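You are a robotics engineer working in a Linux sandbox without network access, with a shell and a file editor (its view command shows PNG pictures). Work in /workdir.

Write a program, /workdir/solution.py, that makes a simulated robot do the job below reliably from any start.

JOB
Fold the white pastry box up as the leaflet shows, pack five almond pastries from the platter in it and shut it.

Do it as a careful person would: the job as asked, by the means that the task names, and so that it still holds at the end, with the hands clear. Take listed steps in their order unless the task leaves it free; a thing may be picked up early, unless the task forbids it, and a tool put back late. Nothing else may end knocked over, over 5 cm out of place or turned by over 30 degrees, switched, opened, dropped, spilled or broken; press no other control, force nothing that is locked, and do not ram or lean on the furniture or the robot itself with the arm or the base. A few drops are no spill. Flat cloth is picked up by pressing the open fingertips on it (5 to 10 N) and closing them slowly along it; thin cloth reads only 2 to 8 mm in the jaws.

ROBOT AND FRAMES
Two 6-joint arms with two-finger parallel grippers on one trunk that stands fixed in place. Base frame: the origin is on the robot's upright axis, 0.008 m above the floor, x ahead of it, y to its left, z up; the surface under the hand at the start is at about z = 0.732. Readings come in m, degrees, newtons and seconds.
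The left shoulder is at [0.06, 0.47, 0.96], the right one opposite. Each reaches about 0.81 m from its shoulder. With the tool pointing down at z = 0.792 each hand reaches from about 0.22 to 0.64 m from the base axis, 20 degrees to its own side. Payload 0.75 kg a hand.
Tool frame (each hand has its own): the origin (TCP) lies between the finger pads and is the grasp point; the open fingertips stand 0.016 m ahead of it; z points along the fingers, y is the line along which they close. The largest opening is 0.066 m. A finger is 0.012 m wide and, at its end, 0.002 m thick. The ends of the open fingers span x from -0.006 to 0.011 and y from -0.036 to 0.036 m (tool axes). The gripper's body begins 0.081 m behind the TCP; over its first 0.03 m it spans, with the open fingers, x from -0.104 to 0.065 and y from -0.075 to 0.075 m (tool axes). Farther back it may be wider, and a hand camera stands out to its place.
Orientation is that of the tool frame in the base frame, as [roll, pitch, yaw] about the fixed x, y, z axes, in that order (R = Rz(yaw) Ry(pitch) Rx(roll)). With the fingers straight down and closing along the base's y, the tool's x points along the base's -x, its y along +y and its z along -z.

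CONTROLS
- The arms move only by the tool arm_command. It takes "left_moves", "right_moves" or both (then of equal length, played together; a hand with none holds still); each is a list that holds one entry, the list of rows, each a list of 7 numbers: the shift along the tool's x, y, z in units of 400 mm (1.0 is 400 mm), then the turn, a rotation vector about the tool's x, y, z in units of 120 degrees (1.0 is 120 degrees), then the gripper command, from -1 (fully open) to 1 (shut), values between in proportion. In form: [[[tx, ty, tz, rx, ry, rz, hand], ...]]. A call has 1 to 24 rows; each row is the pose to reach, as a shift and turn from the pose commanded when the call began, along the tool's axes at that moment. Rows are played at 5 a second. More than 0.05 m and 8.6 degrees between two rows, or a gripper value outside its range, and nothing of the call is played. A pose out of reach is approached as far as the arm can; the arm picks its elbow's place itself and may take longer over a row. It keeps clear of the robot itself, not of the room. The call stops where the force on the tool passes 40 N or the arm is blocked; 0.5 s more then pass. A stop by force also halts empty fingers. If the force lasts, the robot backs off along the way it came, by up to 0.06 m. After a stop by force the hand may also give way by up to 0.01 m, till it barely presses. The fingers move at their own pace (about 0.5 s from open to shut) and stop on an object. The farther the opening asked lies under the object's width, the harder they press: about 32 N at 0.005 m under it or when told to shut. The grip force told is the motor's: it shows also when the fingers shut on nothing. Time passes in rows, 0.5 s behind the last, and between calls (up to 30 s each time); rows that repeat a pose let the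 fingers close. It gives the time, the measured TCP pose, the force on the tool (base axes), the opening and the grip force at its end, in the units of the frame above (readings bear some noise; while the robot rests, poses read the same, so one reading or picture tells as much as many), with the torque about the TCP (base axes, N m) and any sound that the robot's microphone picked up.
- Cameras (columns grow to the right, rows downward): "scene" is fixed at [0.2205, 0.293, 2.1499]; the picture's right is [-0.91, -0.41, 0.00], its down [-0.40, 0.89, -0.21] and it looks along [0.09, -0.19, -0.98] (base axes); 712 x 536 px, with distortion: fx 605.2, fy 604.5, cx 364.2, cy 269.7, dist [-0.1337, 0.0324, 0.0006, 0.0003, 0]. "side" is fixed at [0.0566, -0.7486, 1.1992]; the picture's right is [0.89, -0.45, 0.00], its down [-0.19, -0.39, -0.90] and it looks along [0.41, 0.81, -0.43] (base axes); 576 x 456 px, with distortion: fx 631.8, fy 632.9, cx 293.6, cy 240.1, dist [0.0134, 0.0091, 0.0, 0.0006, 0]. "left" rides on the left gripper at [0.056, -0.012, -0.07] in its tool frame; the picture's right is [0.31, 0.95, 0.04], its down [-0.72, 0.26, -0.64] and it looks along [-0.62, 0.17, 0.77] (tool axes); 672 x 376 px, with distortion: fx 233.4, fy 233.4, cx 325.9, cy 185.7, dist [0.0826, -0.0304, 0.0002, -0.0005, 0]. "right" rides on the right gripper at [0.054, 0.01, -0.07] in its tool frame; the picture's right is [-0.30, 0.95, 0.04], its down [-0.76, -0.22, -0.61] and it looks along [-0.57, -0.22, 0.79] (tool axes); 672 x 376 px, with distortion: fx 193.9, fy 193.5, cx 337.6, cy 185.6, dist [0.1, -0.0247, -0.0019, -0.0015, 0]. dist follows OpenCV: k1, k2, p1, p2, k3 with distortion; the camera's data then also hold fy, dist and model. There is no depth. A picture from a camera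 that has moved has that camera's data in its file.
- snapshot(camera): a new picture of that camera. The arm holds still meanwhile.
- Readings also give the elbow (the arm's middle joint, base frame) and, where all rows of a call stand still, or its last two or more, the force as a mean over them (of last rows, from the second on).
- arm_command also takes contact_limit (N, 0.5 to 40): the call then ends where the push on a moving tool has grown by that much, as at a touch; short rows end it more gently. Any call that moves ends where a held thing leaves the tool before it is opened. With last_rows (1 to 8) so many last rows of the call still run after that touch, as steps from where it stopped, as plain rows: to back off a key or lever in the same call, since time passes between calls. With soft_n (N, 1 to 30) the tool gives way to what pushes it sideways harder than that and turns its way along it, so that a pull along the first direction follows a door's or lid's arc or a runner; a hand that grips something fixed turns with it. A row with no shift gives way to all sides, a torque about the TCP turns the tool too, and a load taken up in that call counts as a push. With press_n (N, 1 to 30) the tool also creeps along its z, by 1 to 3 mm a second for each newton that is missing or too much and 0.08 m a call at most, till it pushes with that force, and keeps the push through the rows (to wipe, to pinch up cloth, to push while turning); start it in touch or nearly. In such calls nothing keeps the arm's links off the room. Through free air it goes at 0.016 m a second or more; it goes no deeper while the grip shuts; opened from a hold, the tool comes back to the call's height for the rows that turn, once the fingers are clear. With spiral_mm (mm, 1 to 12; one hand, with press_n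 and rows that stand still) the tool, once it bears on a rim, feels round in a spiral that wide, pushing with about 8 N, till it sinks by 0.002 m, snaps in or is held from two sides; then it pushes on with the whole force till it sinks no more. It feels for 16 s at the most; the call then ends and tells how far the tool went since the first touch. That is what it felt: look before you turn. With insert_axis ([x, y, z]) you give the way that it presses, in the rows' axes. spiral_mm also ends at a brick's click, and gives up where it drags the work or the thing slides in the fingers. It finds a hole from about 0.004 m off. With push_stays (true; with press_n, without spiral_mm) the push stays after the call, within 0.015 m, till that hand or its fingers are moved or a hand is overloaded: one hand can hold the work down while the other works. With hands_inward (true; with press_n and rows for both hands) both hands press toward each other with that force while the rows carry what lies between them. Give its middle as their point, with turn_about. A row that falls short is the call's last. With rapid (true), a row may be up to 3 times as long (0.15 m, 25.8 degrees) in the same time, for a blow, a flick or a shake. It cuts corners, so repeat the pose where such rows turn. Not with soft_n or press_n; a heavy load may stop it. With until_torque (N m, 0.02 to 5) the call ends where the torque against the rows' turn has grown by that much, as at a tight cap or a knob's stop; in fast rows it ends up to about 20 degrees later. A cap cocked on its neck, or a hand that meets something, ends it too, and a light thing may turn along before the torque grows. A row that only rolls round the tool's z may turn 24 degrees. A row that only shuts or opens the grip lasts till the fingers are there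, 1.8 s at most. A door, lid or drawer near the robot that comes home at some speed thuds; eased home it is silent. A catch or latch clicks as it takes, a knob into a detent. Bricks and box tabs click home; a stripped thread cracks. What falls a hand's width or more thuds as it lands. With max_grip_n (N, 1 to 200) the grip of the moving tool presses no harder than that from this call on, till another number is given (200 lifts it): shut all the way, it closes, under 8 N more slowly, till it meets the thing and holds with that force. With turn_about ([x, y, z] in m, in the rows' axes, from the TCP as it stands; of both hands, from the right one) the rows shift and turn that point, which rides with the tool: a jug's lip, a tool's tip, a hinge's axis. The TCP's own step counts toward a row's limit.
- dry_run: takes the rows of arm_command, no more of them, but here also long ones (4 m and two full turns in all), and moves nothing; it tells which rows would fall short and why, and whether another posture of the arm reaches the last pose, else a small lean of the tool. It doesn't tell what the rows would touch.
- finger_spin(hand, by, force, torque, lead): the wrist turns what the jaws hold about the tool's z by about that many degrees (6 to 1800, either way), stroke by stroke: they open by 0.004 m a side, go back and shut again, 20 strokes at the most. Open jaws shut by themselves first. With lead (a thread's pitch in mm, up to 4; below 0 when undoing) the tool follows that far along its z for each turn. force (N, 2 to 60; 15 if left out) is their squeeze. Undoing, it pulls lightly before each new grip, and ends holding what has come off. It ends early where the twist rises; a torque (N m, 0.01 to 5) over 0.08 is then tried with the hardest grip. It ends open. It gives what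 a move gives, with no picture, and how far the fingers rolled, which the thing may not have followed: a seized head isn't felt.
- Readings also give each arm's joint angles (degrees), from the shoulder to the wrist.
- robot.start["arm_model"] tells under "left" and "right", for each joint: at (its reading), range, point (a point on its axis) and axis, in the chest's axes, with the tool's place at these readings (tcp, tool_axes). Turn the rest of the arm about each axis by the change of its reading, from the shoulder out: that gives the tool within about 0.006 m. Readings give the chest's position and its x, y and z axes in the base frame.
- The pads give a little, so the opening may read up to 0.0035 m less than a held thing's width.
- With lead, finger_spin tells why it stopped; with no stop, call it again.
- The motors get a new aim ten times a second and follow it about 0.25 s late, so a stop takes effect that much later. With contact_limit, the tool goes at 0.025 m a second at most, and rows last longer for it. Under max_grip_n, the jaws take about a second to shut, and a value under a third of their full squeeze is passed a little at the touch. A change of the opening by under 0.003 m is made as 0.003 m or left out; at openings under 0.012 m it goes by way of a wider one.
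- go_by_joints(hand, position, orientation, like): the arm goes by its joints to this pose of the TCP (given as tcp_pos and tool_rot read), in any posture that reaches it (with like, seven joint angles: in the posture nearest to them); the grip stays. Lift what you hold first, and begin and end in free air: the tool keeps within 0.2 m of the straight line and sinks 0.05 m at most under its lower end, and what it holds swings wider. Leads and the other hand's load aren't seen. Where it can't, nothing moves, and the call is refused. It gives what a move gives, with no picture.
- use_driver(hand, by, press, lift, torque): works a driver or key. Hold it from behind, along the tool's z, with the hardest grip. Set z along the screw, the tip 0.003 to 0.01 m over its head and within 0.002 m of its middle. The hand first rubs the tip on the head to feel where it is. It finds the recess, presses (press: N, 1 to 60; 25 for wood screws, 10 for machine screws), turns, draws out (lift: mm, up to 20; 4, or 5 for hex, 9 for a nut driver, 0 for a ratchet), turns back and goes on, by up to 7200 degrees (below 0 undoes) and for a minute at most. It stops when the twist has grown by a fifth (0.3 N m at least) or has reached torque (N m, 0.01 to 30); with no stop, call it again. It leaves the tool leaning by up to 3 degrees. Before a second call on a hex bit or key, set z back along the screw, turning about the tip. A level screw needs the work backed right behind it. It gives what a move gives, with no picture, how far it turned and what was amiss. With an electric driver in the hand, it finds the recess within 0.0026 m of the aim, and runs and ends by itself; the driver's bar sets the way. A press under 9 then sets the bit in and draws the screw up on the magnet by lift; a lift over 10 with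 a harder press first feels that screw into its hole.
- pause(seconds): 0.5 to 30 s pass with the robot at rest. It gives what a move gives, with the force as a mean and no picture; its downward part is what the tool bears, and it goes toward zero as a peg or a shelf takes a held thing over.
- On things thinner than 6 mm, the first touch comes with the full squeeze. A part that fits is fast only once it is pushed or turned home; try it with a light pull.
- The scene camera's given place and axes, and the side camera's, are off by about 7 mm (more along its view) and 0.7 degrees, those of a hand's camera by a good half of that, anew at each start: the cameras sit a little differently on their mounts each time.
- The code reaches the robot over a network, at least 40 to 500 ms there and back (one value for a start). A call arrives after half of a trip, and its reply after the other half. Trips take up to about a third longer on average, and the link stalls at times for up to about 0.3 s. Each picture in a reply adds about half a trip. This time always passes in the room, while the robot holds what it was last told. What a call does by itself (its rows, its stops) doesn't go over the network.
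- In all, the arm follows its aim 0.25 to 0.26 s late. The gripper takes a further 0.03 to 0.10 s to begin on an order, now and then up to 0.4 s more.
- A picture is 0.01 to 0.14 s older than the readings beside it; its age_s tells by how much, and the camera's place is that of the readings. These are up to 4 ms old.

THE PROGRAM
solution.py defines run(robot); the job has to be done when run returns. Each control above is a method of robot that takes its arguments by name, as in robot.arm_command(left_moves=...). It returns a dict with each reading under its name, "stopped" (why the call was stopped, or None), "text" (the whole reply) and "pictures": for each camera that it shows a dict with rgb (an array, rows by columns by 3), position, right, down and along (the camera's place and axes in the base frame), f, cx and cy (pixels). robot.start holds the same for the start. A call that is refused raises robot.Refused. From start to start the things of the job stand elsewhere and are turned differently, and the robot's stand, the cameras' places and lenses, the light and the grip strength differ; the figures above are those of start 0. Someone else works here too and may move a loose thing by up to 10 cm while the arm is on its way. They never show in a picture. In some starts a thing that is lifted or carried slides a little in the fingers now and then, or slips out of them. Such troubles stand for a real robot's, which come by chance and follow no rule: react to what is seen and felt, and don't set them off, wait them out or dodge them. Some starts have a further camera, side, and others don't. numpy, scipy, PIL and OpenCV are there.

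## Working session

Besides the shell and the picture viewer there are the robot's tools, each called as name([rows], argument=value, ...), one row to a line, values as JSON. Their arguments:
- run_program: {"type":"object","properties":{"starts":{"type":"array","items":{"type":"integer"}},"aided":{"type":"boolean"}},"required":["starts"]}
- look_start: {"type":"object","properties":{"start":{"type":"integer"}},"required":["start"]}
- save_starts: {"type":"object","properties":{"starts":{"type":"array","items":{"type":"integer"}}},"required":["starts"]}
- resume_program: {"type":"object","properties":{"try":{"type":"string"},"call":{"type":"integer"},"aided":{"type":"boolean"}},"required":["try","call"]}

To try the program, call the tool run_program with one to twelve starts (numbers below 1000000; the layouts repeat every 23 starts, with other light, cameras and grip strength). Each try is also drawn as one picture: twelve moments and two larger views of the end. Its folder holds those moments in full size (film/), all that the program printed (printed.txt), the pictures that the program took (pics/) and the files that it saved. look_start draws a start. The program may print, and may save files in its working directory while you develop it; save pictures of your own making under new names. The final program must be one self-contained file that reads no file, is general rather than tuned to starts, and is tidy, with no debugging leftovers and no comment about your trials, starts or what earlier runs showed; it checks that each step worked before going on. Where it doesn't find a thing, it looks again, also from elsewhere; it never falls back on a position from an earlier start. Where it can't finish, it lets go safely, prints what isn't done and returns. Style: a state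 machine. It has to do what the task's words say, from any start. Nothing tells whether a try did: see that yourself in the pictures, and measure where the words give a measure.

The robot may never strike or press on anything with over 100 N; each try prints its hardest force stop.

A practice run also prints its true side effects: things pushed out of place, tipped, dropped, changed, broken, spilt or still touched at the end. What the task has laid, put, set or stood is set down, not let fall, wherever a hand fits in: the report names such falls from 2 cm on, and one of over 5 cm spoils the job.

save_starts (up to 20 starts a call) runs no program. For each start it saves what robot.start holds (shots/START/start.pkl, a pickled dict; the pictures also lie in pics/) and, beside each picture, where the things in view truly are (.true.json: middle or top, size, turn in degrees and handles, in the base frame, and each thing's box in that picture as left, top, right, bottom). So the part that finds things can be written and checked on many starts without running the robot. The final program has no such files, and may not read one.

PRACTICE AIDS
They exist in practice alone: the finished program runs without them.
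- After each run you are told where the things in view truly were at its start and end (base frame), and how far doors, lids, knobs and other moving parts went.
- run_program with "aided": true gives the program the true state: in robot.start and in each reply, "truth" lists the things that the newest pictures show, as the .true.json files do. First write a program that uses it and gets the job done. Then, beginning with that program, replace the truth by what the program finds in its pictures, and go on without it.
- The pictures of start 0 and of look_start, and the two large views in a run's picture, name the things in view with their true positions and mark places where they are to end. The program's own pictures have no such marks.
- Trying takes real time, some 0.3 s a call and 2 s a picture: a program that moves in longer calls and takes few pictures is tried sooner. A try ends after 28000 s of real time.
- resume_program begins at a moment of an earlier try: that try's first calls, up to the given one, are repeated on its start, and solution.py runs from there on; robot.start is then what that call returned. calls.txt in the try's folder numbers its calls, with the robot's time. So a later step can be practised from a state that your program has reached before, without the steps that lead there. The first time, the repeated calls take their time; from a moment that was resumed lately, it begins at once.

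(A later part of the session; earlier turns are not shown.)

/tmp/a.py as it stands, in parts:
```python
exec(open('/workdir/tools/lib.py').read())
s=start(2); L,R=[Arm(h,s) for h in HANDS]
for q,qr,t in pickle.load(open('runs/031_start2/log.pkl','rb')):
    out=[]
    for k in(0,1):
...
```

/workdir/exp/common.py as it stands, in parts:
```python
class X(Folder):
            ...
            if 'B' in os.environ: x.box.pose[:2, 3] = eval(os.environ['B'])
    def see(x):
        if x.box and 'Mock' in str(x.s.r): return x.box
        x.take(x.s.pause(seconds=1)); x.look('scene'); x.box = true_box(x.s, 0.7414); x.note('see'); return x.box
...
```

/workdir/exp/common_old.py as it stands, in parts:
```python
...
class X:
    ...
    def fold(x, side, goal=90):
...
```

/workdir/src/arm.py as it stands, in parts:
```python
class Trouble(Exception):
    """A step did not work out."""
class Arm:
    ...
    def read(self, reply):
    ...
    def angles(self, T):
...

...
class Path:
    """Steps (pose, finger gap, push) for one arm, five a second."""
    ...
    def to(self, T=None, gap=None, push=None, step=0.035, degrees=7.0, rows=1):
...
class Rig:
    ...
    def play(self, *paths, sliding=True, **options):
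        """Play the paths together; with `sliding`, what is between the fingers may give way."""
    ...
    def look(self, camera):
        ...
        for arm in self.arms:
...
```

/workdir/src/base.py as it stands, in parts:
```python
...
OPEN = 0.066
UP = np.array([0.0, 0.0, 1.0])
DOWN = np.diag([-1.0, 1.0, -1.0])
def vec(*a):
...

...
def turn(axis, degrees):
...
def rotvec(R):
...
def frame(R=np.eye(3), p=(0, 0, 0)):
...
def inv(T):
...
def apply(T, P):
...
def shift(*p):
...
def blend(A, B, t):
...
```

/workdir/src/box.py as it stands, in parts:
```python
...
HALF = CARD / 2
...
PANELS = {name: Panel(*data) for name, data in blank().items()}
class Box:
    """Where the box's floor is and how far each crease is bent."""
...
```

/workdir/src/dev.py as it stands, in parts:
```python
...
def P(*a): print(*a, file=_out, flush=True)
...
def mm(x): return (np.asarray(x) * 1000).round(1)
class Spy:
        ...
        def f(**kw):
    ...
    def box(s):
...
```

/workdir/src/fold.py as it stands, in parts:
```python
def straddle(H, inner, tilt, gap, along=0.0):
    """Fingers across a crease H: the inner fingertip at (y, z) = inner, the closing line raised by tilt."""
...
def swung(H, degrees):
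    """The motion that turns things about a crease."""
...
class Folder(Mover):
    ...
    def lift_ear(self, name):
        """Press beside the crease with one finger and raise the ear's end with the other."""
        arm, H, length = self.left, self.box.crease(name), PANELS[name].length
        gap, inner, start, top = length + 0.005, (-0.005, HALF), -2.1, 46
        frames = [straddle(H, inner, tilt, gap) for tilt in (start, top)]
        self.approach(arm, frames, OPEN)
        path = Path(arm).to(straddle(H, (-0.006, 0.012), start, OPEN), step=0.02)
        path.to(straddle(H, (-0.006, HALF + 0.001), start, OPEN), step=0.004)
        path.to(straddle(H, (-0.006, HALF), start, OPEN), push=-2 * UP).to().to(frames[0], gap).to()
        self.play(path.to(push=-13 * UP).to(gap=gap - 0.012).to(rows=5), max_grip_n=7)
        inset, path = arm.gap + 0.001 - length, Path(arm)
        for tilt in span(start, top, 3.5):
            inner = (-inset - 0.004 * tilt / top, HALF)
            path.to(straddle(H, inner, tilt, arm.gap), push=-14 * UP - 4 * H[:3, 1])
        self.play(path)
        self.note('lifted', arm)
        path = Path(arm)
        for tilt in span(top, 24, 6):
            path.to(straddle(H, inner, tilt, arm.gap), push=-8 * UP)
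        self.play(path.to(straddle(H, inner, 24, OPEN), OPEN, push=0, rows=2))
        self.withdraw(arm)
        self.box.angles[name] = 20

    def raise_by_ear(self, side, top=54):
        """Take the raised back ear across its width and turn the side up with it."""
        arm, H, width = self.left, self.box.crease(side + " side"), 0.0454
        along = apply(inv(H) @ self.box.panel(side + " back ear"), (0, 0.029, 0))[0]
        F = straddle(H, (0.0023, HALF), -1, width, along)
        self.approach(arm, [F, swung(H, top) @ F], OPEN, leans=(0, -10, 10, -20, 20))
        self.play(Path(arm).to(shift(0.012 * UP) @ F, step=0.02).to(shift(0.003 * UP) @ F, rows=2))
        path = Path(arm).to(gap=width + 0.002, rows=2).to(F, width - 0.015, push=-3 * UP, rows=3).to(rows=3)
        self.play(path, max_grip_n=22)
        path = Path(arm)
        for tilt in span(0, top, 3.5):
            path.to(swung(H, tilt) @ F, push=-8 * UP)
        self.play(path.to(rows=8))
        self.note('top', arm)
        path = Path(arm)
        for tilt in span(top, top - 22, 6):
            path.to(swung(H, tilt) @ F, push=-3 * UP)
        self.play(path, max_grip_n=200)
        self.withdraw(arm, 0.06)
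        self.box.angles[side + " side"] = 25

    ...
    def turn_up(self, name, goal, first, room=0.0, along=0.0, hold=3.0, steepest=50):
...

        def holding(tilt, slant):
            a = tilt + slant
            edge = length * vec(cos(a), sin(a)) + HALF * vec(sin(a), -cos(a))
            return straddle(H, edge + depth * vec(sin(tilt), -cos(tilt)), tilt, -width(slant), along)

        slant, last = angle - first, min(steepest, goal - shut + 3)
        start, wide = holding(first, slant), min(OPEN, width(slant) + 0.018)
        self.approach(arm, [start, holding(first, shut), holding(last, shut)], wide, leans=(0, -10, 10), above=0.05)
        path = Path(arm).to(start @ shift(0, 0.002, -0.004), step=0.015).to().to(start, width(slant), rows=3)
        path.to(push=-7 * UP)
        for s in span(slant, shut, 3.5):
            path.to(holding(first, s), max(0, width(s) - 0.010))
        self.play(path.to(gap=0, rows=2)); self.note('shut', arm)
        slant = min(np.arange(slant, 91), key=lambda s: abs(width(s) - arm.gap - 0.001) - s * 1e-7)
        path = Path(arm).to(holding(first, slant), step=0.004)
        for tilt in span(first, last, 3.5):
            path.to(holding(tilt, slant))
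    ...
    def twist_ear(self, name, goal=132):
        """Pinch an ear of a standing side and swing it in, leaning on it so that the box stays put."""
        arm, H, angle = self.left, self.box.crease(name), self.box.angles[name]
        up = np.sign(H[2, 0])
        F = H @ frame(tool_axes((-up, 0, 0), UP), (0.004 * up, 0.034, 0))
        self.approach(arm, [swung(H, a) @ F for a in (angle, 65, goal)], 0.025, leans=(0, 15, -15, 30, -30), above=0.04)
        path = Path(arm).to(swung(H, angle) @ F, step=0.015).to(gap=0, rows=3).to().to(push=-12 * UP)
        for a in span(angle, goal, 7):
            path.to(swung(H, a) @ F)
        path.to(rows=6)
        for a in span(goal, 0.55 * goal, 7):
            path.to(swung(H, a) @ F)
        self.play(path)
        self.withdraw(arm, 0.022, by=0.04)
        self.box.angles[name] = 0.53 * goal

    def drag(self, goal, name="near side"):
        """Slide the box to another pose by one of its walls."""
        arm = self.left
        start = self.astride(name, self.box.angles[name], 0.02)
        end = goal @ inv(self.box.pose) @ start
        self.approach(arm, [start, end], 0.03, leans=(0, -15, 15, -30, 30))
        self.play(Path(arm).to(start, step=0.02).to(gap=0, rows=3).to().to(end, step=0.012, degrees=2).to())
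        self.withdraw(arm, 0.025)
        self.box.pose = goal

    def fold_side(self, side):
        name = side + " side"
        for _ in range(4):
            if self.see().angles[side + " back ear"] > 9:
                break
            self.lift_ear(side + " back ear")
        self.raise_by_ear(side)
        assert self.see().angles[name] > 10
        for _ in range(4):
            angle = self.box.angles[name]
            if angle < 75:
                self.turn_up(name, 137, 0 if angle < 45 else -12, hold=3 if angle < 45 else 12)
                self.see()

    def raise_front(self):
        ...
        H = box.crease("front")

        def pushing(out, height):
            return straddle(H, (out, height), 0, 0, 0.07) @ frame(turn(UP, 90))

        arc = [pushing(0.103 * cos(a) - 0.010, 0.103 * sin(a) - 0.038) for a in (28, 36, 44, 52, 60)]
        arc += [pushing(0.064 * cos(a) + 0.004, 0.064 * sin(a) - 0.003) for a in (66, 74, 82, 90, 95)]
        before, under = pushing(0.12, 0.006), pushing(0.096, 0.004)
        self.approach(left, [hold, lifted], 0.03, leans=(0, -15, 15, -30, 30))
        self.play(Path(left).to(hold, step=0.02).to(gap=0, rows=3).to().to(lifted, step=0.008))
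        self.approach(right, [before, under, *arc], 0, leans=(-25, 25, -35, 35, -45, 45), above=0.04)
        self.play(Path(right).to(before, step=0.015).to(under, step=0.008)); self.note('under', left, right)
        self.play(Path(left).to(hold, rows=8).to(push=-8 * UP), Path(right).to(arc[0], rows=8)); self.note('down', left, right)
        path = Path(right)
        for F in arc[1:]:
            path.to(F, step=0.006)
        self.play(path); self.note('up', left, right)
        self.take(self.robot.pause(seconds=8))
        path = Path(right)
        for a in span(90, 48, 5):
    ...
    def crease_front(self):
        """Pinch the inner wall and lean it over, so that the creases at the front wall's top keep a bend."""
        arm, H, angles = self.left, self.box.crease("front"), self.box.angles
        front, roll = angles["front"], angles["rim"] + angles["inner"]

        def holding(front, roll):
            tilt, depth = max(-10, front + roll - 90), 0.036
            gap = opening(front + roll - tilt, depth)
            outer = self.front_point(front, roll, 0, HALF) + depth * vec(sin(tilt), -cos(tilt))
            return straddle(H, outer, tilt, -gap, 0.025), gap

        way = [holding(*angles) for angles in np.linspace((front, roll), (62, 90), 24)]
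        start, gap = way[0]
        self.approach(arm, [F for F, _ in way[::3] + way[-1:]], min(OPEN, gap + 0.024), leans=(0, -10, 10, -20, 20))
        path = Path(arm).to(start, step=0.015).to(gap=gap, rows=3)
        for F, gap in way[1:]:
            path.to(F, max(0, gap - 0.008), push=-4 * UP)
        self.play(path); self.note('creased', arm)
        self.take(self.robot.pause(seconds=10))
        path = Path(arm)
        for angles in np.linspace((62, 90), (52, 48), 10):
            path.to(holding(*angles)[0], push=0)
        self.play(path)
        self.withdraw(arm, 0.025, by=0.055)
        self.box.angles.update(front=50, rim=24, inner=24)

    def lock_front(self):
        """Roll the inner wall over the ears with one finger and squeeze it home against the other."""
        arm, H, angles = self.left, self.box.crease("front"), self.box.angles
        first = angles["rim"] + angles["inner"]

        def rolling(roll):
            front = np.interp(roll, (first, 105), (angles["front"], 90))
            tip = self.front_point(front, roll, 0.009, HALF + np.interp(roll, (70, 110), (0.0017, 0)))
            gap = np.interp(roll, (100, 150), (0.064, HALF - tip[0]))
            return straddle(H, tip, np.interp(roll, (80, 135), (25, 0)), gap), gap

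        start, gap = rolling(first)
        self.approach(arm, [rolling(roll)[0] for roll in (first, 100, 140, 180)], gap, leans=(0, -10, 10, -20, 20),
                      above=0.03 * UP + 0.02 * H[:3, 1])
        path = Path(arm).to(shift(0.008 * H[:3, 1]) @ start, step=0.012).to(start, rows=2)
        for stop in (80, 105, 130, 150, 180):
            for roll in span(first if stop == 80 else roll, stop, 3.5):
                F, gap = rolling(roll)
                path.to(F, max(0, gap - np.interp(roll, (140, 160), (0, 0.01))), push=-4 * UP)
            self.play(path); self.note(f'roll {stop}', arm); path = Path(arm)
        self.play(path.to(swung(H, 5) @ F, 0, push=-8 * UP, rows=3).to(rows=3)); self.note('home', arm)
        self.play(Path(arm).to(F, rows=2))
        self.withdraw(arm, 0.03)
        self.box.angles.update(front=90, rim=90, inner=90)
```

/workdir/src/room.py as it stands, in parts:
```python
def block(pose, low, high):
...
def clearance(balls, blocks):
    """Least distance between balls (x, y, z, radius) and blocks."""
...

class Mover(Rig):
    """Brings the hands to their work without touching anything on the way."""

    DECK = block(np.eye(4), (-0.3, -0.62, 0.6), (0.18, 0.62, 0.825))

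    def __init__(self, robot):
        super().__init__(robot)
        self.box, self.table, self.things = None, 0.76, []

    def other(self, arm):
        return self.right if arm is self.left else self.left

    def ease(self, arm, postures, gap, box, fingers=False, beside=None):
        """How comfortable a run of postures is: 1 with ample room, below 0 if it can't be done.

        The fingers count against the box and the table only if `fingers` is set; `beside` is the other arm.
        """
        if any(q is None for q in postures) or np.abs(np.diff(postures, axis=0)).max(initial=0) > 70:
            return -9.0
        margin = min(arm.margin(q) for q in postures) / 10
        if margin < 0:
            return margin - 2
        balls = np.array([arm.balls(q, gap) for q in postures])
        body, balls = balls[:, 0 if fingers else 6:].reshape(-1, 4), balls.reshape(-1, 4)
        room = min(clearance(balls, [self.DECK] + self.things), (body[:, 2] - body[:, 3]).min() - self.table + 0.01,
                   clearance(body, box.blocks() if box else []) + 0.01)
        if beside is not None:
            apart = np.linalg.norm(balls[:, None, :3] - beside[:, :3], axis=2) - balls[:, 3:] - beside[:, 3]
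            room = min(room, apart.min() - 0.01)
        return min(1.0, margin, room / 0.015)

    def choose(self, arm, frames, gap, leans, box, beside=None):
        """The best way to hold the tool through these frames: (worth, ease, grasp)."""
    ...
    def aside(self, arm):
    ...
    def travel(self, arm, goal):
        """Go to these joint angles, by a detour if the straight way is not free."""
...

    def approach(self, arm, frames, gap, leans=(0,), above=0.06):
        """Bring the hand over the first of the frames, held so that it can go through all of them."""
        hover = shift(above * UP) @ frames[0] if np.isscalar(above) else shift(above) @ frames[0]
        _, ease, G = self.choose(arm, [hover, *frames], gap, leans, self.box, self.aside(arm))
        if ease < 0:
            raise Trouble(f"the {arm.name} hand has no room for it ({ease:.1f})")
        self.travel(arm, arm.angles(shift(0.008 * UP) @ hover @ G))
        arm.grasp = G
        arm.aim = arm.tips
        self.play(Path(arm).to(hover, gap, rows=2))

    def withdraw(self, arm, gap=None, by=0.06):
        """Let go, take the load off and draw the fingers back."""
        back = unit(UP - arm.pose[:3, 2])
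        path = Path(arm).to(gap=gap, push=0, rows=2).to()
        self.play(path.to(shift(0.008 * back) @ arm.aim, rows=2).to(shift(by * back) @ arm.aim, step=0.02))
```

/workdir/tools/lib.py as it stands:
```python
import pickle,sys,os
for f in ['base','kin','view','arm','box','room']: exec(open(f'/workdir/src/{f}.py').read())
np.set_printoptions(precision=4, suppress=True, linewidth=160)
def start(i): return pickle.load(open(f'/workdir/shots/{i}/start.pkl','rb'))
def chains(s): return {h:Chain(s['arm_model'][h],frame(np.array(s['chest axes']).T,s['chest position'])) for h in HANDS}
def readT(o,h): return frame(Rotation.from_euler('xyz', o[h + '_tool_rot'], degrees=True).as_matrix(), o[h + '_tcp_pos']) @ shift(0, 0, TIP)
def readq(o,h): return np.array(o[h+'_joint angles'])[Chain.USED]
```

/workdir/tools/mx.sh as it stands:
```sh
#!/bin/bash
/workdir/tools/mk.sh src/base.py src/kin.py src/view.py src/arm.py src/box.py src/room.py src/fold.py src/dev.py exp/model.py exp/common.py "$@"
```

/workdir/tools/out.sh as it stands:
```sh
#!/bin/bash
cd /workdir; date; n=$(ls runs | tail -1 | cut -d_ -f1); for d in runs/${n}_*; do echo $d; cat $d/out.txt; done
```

run_program(starts=[2], aided=true)

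```text
start 2: the program ran to its end; ended at 49 s after 57 calls; force stops 0; side effects: none; picture: runs/031_start2/film.png
truly, at the start (base frame, m): white pastry box middle [0.411, 0.2, 0.741], turned 0.0 degrees; almond pastry middle [0.442, -0.242, 0.756], turned -24.0 degrees; white pastry box inside top [0.411, 0.201, 0.743], turned 0.0 degrees; almond pastry middle [0.414, -0.311, 0.756], turned 137.0 degrees; almond pastry middle [0.486, -0.195, 0.756], turned -28.0 degrees; almond pastry middle [0.548, -0.107, 0.756], turned -23.0 degrees; almond pastry middle [0.532, -0.158, 0.756], turned 157.0 degrees; white pastry box left front ear middle [0.274, 0.083, 0.741], turned to -0.0 degrees (shut 90.0, open 0.0); white pastry box front wall middle [0.41, 0.083, 0.741], turned to -0.0 degrees (shut 90.0, open 0.0); white pastry box wall top middle [0.41, 0.055, 0.741], turned to -0.0 degrees (shut 90.0, open 0.0); white pastry box left side middle [0.275, 0.201, 0.741], turned to 0.0 degrees (shut 90.0, open 0.0); white pastry box inner wall middle [0.41, 0.028, 0.741], turned to -0.0 degrees (shut 90.0, open 0.0); platter middle [0.49, -0.202, 0.745], turned 145.0 degrees; white pastry box left back ear middle [0.276, 0.316, 0.741], turned to 0.0 degrees (shut 90.0, open 0.0); white pastry box back wall middle [0.412, 0.316, 0.741], turned to -0.0 degrees (shut 90.0, open 0.0); white pastry box right front ear middle [0.546, 0.081, 0.741], turned to -0.0 degrees (shut 90.0, open 0.0)
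truly, at the end (base frame, m): white pastry box middle [0.411, 0.2, 0.741], turned 0.0 degrees; almond pastry middle [0.442, -0.242, 0.756], turned -24.0 degrees; white pastry box inside top [0.411, 0.201, 0.743], turned 0.0 degrees; almond pastry middle [0.414, -0.311, 0.756], turned 137.0 degrees; almond pastry middle [0.486, -0.195, 0.756], turned -28.0 degrees; almond pastry middle [0.548, -0.107, 0.756], turned -23.0 degrees; almond pastry middle [0.532, -0.158, 0.756], turned 157.0 degrees; white pastry box inner wall middle [0.41, 0.028, 0.741], turned to -0.0 degrees (shut 90.0, open 0.0); white pastry box wall top middle [0.41, 0.055, 0.741], turned to -0.0 degrees (shut 90.0, open 0.0); white pastry box left front ear middle [0.274, 0.083, 0.741], turned to -0.0 degrees (shut 90.0, open 0.0); white pastry box front wall middle [0.41, 0.083, 0.741], turned to -0.0 degrees (shut 90.0, open 0.0); white pastry box lid middle [0.413, 0.427, 0.741], turned to 0.0 degrees (shut 90.0, open 0.0); white pastry box left lid wing middle [0.287, 0.431, 0.741], turned to 0.0 degrees (shut 90.0, open 0.0); white pastry box back wall middle [0.412, 0.316, 0.741], turned to -0.0 degrees (shut 90.0, open 0.0); white pastry box left back ear middle [0.276, 0.316, 0.741], turned to 0.0 degrees (shut 90.0, open 0.0); white pastry box lid flap middle [0.414, 0.533, 0.741], turned to 0.0 degrees (shut 90.0, open 0.0)
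truly, parts that move: white pastry box left front ear turns from 90 (shut) to 0 (open) degrees: -0 at the start, -0 to -0 on the way, -0 at the end; white pastry box front wall turns from 90 (shut) to 0 (open) degrees: -0 at the start, -0 to -0 on the way, -0 at the end; white pastry box wall top turns from 90 (shut) to 0 (open) degrees: -0 at the start, -0 to -0 on the way, -0 at the end; white pastry box left side turns from 90 (shut) to 0 (open) degrees: 0 at the start, 0 to 0 on the way, 0 at the end; white pastry box inner wall turns from 90 (shut) to 0 (open) degrees: -0 at the start, -0 to -0 on the way, -0 at the end; white pastry box left back ear turns from 90 (shut) to 0 (open) degrees: 0 at the start, 0 to 0 on the way, 0 at the end; white pastry box back wall turns from 90 (shut) to 0 (open) degrees: -0 at the start, -0 to -0 on the way, -0 at the end; white pastry box right front ear turns from 90 (shut) to 0 (open) degrees: -0 at the start, -0 to -0 on the way, -0 at the end
```

```bash
cd /workdir && tools/out.sh; sed -i s/030_/031_/ /tmp/a.py; python3 /tmp/a.py | sed 's/np.int64//g; s/array//' | sort -k3
```

```text
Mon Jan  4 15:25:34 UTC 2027
runs/031_start2
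  4 see B411,200,741 0/0 Traceback (most recent call last):
  File "/tmp/a.py", line 10, in <module>
    print(*out,(i,(b[i,:3]*1000).round()) if min(d)<e.min() else np.unravel_index(e.argmin(),e.shape),re.search(r'row 1: ([^;]*)',t).group(1)[-14:])
                                                                                                      ^^^^^^^^^^^^^^^^^^^^^^^^^^^^^^^^^^^^
AttributeError: 'NoneType' object has no attribute 'group'
```

```bash
cd /workdir && sed -i 's/row 1:/row 6:/' /tmp/a.py; python3 /tmp/a.py | sed 's/np.int64//g; s/array//; s/e robot.s body//' | sort -k3 | tr -d '.' | tr -s ' ' | paste - -
```

```text
13 12 ((0), ([137, 247, 845])) 	12 10 ((0), ([177, 147, 843])) 
1 -0 ((0), ([181, 417, 833])) 	1 1 ((0), ([189, 173, 829])) 
49 52 ((0), ([208, 456, 878])) 	12 10 ((1), ([119, 153, 843])) 
9 9 ((1), ([146, 253, 842])) 	H-25 H-36 ((10), (8)) the other arm
-10 -12 ((10), ([179, 50, 835])) 	H-44 H-46 ((11), (12)) the other arm
0 -1 ((11), ([112, 250, 857])) 	-4 -7 ((11), ([197, 50, 844])) 
-6 -8 ((11), ([204, 250, 832])) 	56 55 ((11), ([236, 614, 892])) the shoulder)
H-30 H-26 ((12), (9)) the other arm	21 22 ((2), ([210, 449, 844])) 
1 0 ((3), ([194, 251, 824])) 	5 4 ((4), ([204, 4, 831])) 
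5 4 ((4), ([205, 104, 818])) 	4 4 ((4), ([205, 104, 824])) 
7 7 ((4), ([208, 296, 831])) 	-7 -9 ((5), ([192, 150, 828])) 
-6 -7 ((5), ([194, 150, 816])) 	H-39 H-33 ((6), (11)) the other arm
2 -0 ((9), ([197, 90, 847])) 	
```

```bash
cd /workdir
python3 - <<'E'
s=open('/workdir/src/room.py').read()
s=s.replace('''    DECK = block(np.eye(4), (-0.3, -0.62, 0.6), (0.18, 0.62, 0.825))
''','''    BODY = [block(np.eye(4), (-0.3, -0.63, 0.76), (0.187, 0.63, 0.836))] + [
        block(shift(0.06, y, 0.83), (-0.1, -0.1, 0), (0.135, 0.1, 0.06)) for y in (-0.47, 0.47)]
''').replace("[self.DECK] + self.things","self.BODY + self.things")
s=s.replace("apart.min() - 0.01","apart.min() + 0.005")
s=s.replace("self.box, self.table, self.things = None, 0.76, []","self.box, self.origin, self.table, self.things = None, None, 0.76, []")
s=s.replace('''class Mover(Rig):''','''class Cramped(Trouble):
    """The box has to stand elsewhere for this step; the argument says where."""


class Mover(Rig):''')
a=s.index('    def approach(self'); b=s.index('    def withdraw')
s=s[:a]+'''    def fits(self, box):
        """Whether the box can stand there: on the table, and clear of the other things."""
        u, v, _ = apply(inv(self.origin), box.pose[:3, 3])
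        return -0.065 < u < 0.16 and -0.35 < v < 0.14 and self.spare(box) > min(0.014, self.spare(self.box) - 0.001)

    def spare(self, box):
        return clearance(np.pad(box.rim(), ((0, 0), (0, 1))), self.BODY + self.things)

    def make_room(self, *tasks):
        """Make sure that the box stands where the hands can do these tasks."""
        def ease(box, least=-9.0):
            move, worst = box.pose @ inv(self.box.pose), 1.0
            for task in tasks:
                if worst > least:
                    frames = [move @ F for F in task.frames]
                    worst = min(worst, self.choose(task.arm, frames, task.gap, task.leans, box)[1])
            return worst

        best, goal = ease(self.box) + 0.15, None
        if best > 0.45:
            return
        moves = [vec(x, y, a) for x in range(-120, 121, 20) for y in range(-270, 181, 30) for a in (-12, 0, 12)]
        for move in sorted(moves, key=lambda move: np.linalg.norm(move * (1, 1, 6))):
            cost = np.linalg.norm(move * (1, 1, 6)) / 250
            if best > 1 - cost:
                break
            pose = shift(*move[:2] / 1000, 0) @ self.box.pose @ frame(turn(UP, move[2]))
            if all(self.fits(Box(blend(self.box.pose, pose, t), self.box.angles)) for t in (1, 0.66, 0.33)):
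                worth = ease(Box(pose, self.box.angles), best + cost)
                if worth > 0.1 and worth - cost > best:
                    best, goal = worth - cost, pose
        if goal is not None:
            raise Cramped(goal)

    def approach(self, task, alone=True):
        """Bring the hand to the first frame of the task, held so that it can go through all of them."""
        arm = task.arm
        if alone:
            self.make_room(task)
        _, ease, G = self.choose(arm, task.frames, task.gap, task.leans, self.box, self.aside(arm))
        if ease < -0.1:
            raise Trouble(f"the {arm.name} hand has no room")
        self.travel(arm, arm.angles(shift(0.004 * UP) @ task.frames[0] @ G))
        arm.grasp = G
        arm.aim = arm.tips
        return Path(arm).to(task.frames[0], task.gap).to().to()

'''+s[b:]
s=s.replace('''class Cramped(''','''class Task:
    """The frames that a hand is to go through, led by one that lies `above` the first (a height or a vector)."""

    def __init__(self, arm, frames, gap, lean=0, above=0.06):
        self.arm, self.gap, self.leans = arm, gap, range(-lean, lean + 1, 10) if np.isscalar(lean) else lean
        self.frames = [shift(above * UP if np.isscalar(above) else above) @ frames[0], *frames]


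class Cramped(''')
open('/workdir/src/room.py','w').write(s)
s=open('/workdir/src/box.py').read()
s=s.rstrip()+'''

    def rim(self):
        """Points along the edges of all panels."""
        return np.vstack([apply(self.panel(name), np.linspace(panel.outline, np.roll(panel.outline, 1, 0), 8).reshape(-1, 3))
                          for name, panel in PANELS.items()])


'''
open('/workdir/src/box.py','w').write(s)
import re
s=open('/workdir/src/fold.py').read()
def R(a,b):
    global s
    assert a in s,a
    s=s.replace(a,b)
R('''        self.approach(arm, frames, OPEN)
        path = Path(arm).to(''','''        path = self.approach(Task(arm, frames, OPEN)).to(''')
R('''        self.approach(arm, [F, swung(H, top) @ F], OPEN, leans=(0, -10, 10, -20, 20))
        self.play(Path(arm).to(shift(0.012 * UP) @ F, step=0.02).to(shift(0.003 * UP) @ F, rows=2))
        path = Path(arm).to(gap''','''        path = self.approach(Task(arm, [F, swung(H, top) @ F], OPEN, 20))
        path.to(shift(0.012 * UP) @ F, step=0.02).to(shift(0.003 * UP) @ F, rows=2)
        path.to(gap''')
R('''        self.approach(arm, [start, holding(first, shut), holding(last, shut)], wide, leans=(0, -10, 10), above=0.05)
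        path = Path(arm).to(''','''        path = self.approach(Task(arm, [start, holding(first, shut), holding(last, shut)], wide, 10, 0.05))
        path.to(''')
R('''        self.approach(arm, [swung(H, a) @ F for a in (angle, 65, goal)], 0.025, leans=(0, 15, -15, 30, -30), above=0.04)
        path = Path(arm).to(''','''        path = self.approach(Task(arm, [swung(H, a) @ F for a in (angle, 65, goal)], 0.025, 20, 0.04))
        path.to(''')
a=s.index('    def drag(self'); b=s.index('    def fold_side')
s=s[:a]+'''    def drag(self, goal):
        """Slide the empty box to another pose with the fingertips on its floor."""
        arm, options = self.left, []
        for spot in ((0, 0.03), (-0.05, 0.04), (0.05, 0.04), (0, -0.03)):
            start = straddle(self.box.pose, (spot[1] - 0.03, HALF), 0, 0.06, spot[0])
            end = goal @ inv(self.box.pose) @ start
            task = Task(arm, [start, end], 0.06, 30, 0.07)
            options.append((self.choose(arm, task.frames, 0.06, task.leans, None)[0], task))
        task = max(options, key=lambda option: option[0])[1]
        _, start, end = task.frames
        path = self.approach(task, alone=False).to(shift(0.006 * UP) @ start, step=0.02)
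        self.play(path.to(start, push=-7 * UP, rows=3).to(end, step=0.008, degrees=1.5).to())
        self.withdraw(arm, by=0.07)
        self.box.pose = goal

'''+s[b:]
R('''        self.approach(left, [hold, lifted], 0.03, leans=(0, -15, 15, -30, 30))
        self.play(Path(left).to(''','''        lifting = Task(left, [hold, lifted], 0.03, 30)
        raising = Task(right, [before, under, *arc], 0, (-25, 25, -35, 35, -45, 45), 0.04)
        self.make_room(lifting, raising)
        self.play(self.approach(lifting, alone=False).to(''')
R('''        self.approach(right, [before, under, *arc], 0, leans=(-25, 25, -35, 35, -45, 45), above=0.04)
        self.play(Path(right).to(''','''        self.play(self.approach(raising, alone=False).to(''')
R('''        self.approach(arm, [F for F, _ in way[::3] + way[-1:]], min(OPEN, gap + 0.024), leans=(0, -10, 10, -20, 20))
        path = Path(arm).to(''','''        path = self.approach(Task(arm, [F for F, _ in way[::3] + way[-1:]], min(OPEN, gap + 0.024), 20))
        path.to(''')
R('''        self.approach(arm, [rolling(roll)[0] for roll in (first, 100, 140, 180)], gap, leans=(0, -10, 10, -20, 20),
                      above=0.03 * UP + 0.02 * H[:3, 1])
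        path = Path(arm).to(''','''        frames = [rolling(roll)[0] for roll in (first, 100, 140, 180)]
        path = self.approach(Task(arm, frames, gap, 20, 0.03 * UP + 0.02 * H[:3, 1]))
        path.to(''')
open('/workdir/src/fold.py','w').write(s)
s=open('/workdir/exp/common.py').read()
s=s.replace("    def see(x):\n","""        x.origin = frame(p=(.411, .2, .7414)); x.things = [block(frame(turn(UP, 145), (.49, -.202, .74)), (-.073, -.165, 0), (.073, .165, .03))]
    def do(x, f, *a, **k):
        for i in range(3):
            try: f(*a, **k); return x.see()
            except Cramped as c: P('drag to', mm(c.args[0][:2, 3]), rotvec(c.args[0][:3, :3])[2].round()); x.drag(c.args[0]); x.see()
        raise Trouble('cramped')
    def see(x):
""")
open('/workdir/exp/common.py','w').write(s)
E
cat > exp/e5.py <<'E'
def main(x):
    x.do(x.raise_front); x.travel(x.R,x.R.angles(frame(DOWN,(.35,-.3,.92)))); x.look('side')
    x.do(x.crease_front); x.look('side')
    x.do(x.lock_front); x.look('side')
E
tools/mx.sh exp/e5.py; time A='{"side":79,"ear":68}' B=.386,.257 python3 tools/mock.py 2>&1 | tail -1; grep -v F0,0,10 /tmp/mock/out.txt
```

```text
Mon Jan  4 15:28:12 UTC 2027
mock ok 32 calls 97 s
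  4 see B411,200,741 0/0 i=79 lbe=68 lfe=68 ls=79 rfe=68
drag to [426. 257.] 0.0
real	0m1.380s
user	0m1.363s
sys	0m0.115s
```

resume_program(try="029_start2", call=129, aided=true)

```text
start 2: the program ran to its end; ended at 444 s after 46 calls; force stops 0; side effects: none; picture: runs/032_start2/film.png
truly, at the start (base frame, m): white pastry box middle [0.411, 0.2, 0.741], turned 0.0 degrees; almond pastry middle [0.442, -0.242, 0.756], turned -24.0 degrees; white pastry box inside top [0.411, 0.201, 0.743], turned 0.0 degrees; almond pastry middle [0.414, -0.311, 0.756], turned 137.0 degrees; almond pastry middle [0.486, -0.195, 0.756], turned -28.0 degrees; almond pastry middle [0.548, -0.107, 0.756], turned -23.0 degrees; almond pastry middle [0.532, -0.158, 0.756], turned 157.0 degrees; white pastry box left front ear middle [0.274, 0.083, 0.741], turned to -0.0 degrees (shut 90.0, open 0.0); white pastry box front wall middle [0.41, 0.083, 0.741], turned to -0.0 degrees (shut 90.0, open 0.0); white pastry box wall top middle [0.41, 0.055, 0.741], turned to -0.0 degrees (shut 90.0, open 0.0); white pastry box left side middle [0.275, 0.201, 0.741], turned to 0.0 degrees (shut 90.0, open 0.0); white pastry box inner wall middle [0.41, 0.028, 0.741], turned to -0.0 degrees (shut 90.0, open 0.0); platter middle [0.49, -0.202, 0.745], turned 145.0 degrees; white pastry box left back ear middle [0.276, 0.316, 0.741], turned to 0.0 degrees (shut 90.0, open 0.0); white pastry box back wall middle [0.412, 0.316, 0.741], turned to -0.0 degrees (shut 90.0, open 0.0); white pastry box right front ear middle [0.546, 0.081, 0.741], turned to -0.0 degrees (shut 90.0, open 0.0)
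truly, at the end (base frame, m): white pastry box middle [0.402, 0.399, 0.741], turned 5.0 degrees; almond pastry middle [0.442, -0.242, 0.756], turned -24.0 degrees; white pastry box inside top [0.401, 0.401, 0.743], turned 5.0 degrees; almond pastry middle [0.414, -0.311, 0.756], turned 137.0 degrees; almond pastry middle [0.486, -0.195, 0.756], turned -28.0 degrees; almond pastry middle [0.548, -0.107, 0.756], turned -23.0 degrees; almond pastry middle [0.532, -0.158, 0.756], turned 157.0 degrees; white pastry box inner wall middle [0.415, 0.253, 0.797], turned to 28.3 degrees (shut 90.0, open 0.0); white pastry box wall top middle [0.414, 0.266, 0.773], turned to -0.6 degrees (shut 90.0, open 0.0); white pastry box front wall middle [0.412, 0.288, 0.756], turned to 37.3 degrees (shut 90.0, open 0.0); white pastry box right front ear middle [0.504, 0.309, 0.773], turned to 67.5 degrees (shut 90.0, open 0.0); white pastry box left front ear middle [0.318, 0.291, 0.773], turned to 68.3 degrees (shut 90.0, open 0.0); platter middle [0.49, -0.202, 0.745], turned 145.0 degrees; white pastry box right side middle [0.52, 0.41, 0.765], turned to 72.2 degrees (shut 90.0, open 0.0); white pastry box left side middle [0.283, 0.388, 0.765], turned to 71.3 degrees (shut 90.0, open 0.0); leaflet middle [0.769, 0.254, 0.873], turned -91.0 degrees
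truly, parts that move: white pastry box left front ear turns from 90 (shut) to 0 (open) degrees: -0 at the start, -1.2 to 110.7 on the way, 68.3 at the end; white pastry box front wall turns from 90 (shut) to 0 (open) degrees: -0 at the start, -0 to 86.8 on the way, 37.3 at the end; white pastry box wall top turns from 90 (shut) to 0 (open) degrees: -0 at the start, -0.6 to 14.6 on the way, -0.6 at the end; white pastry box left side turns from 90 (shut) to 0 (open) degrees: 0 at the start, 0 to 79.1 on the way, 71.3 at the end; white pastry box inner wall turns from 90 (shut) to 0 (open) degrees: -0 at the start, -0 to 58.3 on the way, 28.3 at the end; white pastry box left back ear turns from 90 (shut) to 0 (open) degrees: 0 at the start, 0 to 67.7 on the way, 67.4 at the end; white pastry box back wall turns from 90 (shut) to 0 (open) degrees: -0 at the start, -1.3 to 1.1 on the way, 0.7 at the end; white pastry box right front ear turns from 90 (shut) to 0 (open) degrees: -0 at the start, -1.2 to 105 on the way, 67.5 at the end
```

```bash
cd /workdir && tools/out.sh | grep -v 'see  $'
```

```text
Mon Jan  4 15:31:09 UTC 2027
runs/032_start2
  6 see B386,257,741 1/0 lfe=68 ls=78 rbe=68 rfe=68 rs=82
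drag to [425.8 257.3] 1.0
 11 see B418,255,741 4/0 lbe=68
 15 under l-114,2,19 e-2,1,-2 F4,-8,-6 g2/23 r-66,-190,-22 e0,-1,-1 F-7,-10,5 g0/19 B416,256,766 4/5 ls=75
 16 down l-116,1,14 e-1,3,0 F-3,4,8 g2/23 r-70,-179,5 e2,-4,-5 F-8,-13,4 g0/18 B418,258,742 5/1 fw=14 iw=7 ls=77 wt=8
 17 up l-115,1,14 e-1,4,-1 F-2,5,7 g2/22 r-68,-99,57 e4,-5,-4 F-11,-19,4 g0/18 B417,261,741 6/0 fw=85 iw=3 lfe=88 rfe=88 rs=73 wt=4
 23 see  fw=48 iw=1 lfe=76 rfe=73 wt=1
 28 creased l-23,-100,58 e0,0,2 F2,-2,10 g4/6 B416,258,741 6/0 fw=74 iw=56 lfe=84 ls=71 rfe=84 wt=15
 33 see B416,260,741 6/0 fw=48 iw=32 lfe=72 rfe=72 wt=2
 36 roll 80 l0,-198,79 e-3,1,-7 F10,-6,-4 g64/0 B405,363,741 5/0 fw=33 iw=30 lfe=68 rfe=68
 37 roll 105 l0,-217,51 e-2,1,-2 F-8,5,3 g64/0 B402,399,741 5/0 fw=23 iw=28 wt=-1
 38 roll 130 l0,-216,26 e-1,3,-3 F-9,6,2 g48/0  fw=37
 39 roll 150 l-1,-216,15 e-2,2,-4 F2,-1,4 g24/0  
 40 roll 180 l0,-224,8 e-2,3,-3 F-9,8,3 g0/19  
 41 home l-4,-222,-1 e-6,5,-12 F6,-5,-6 g0/18  
```

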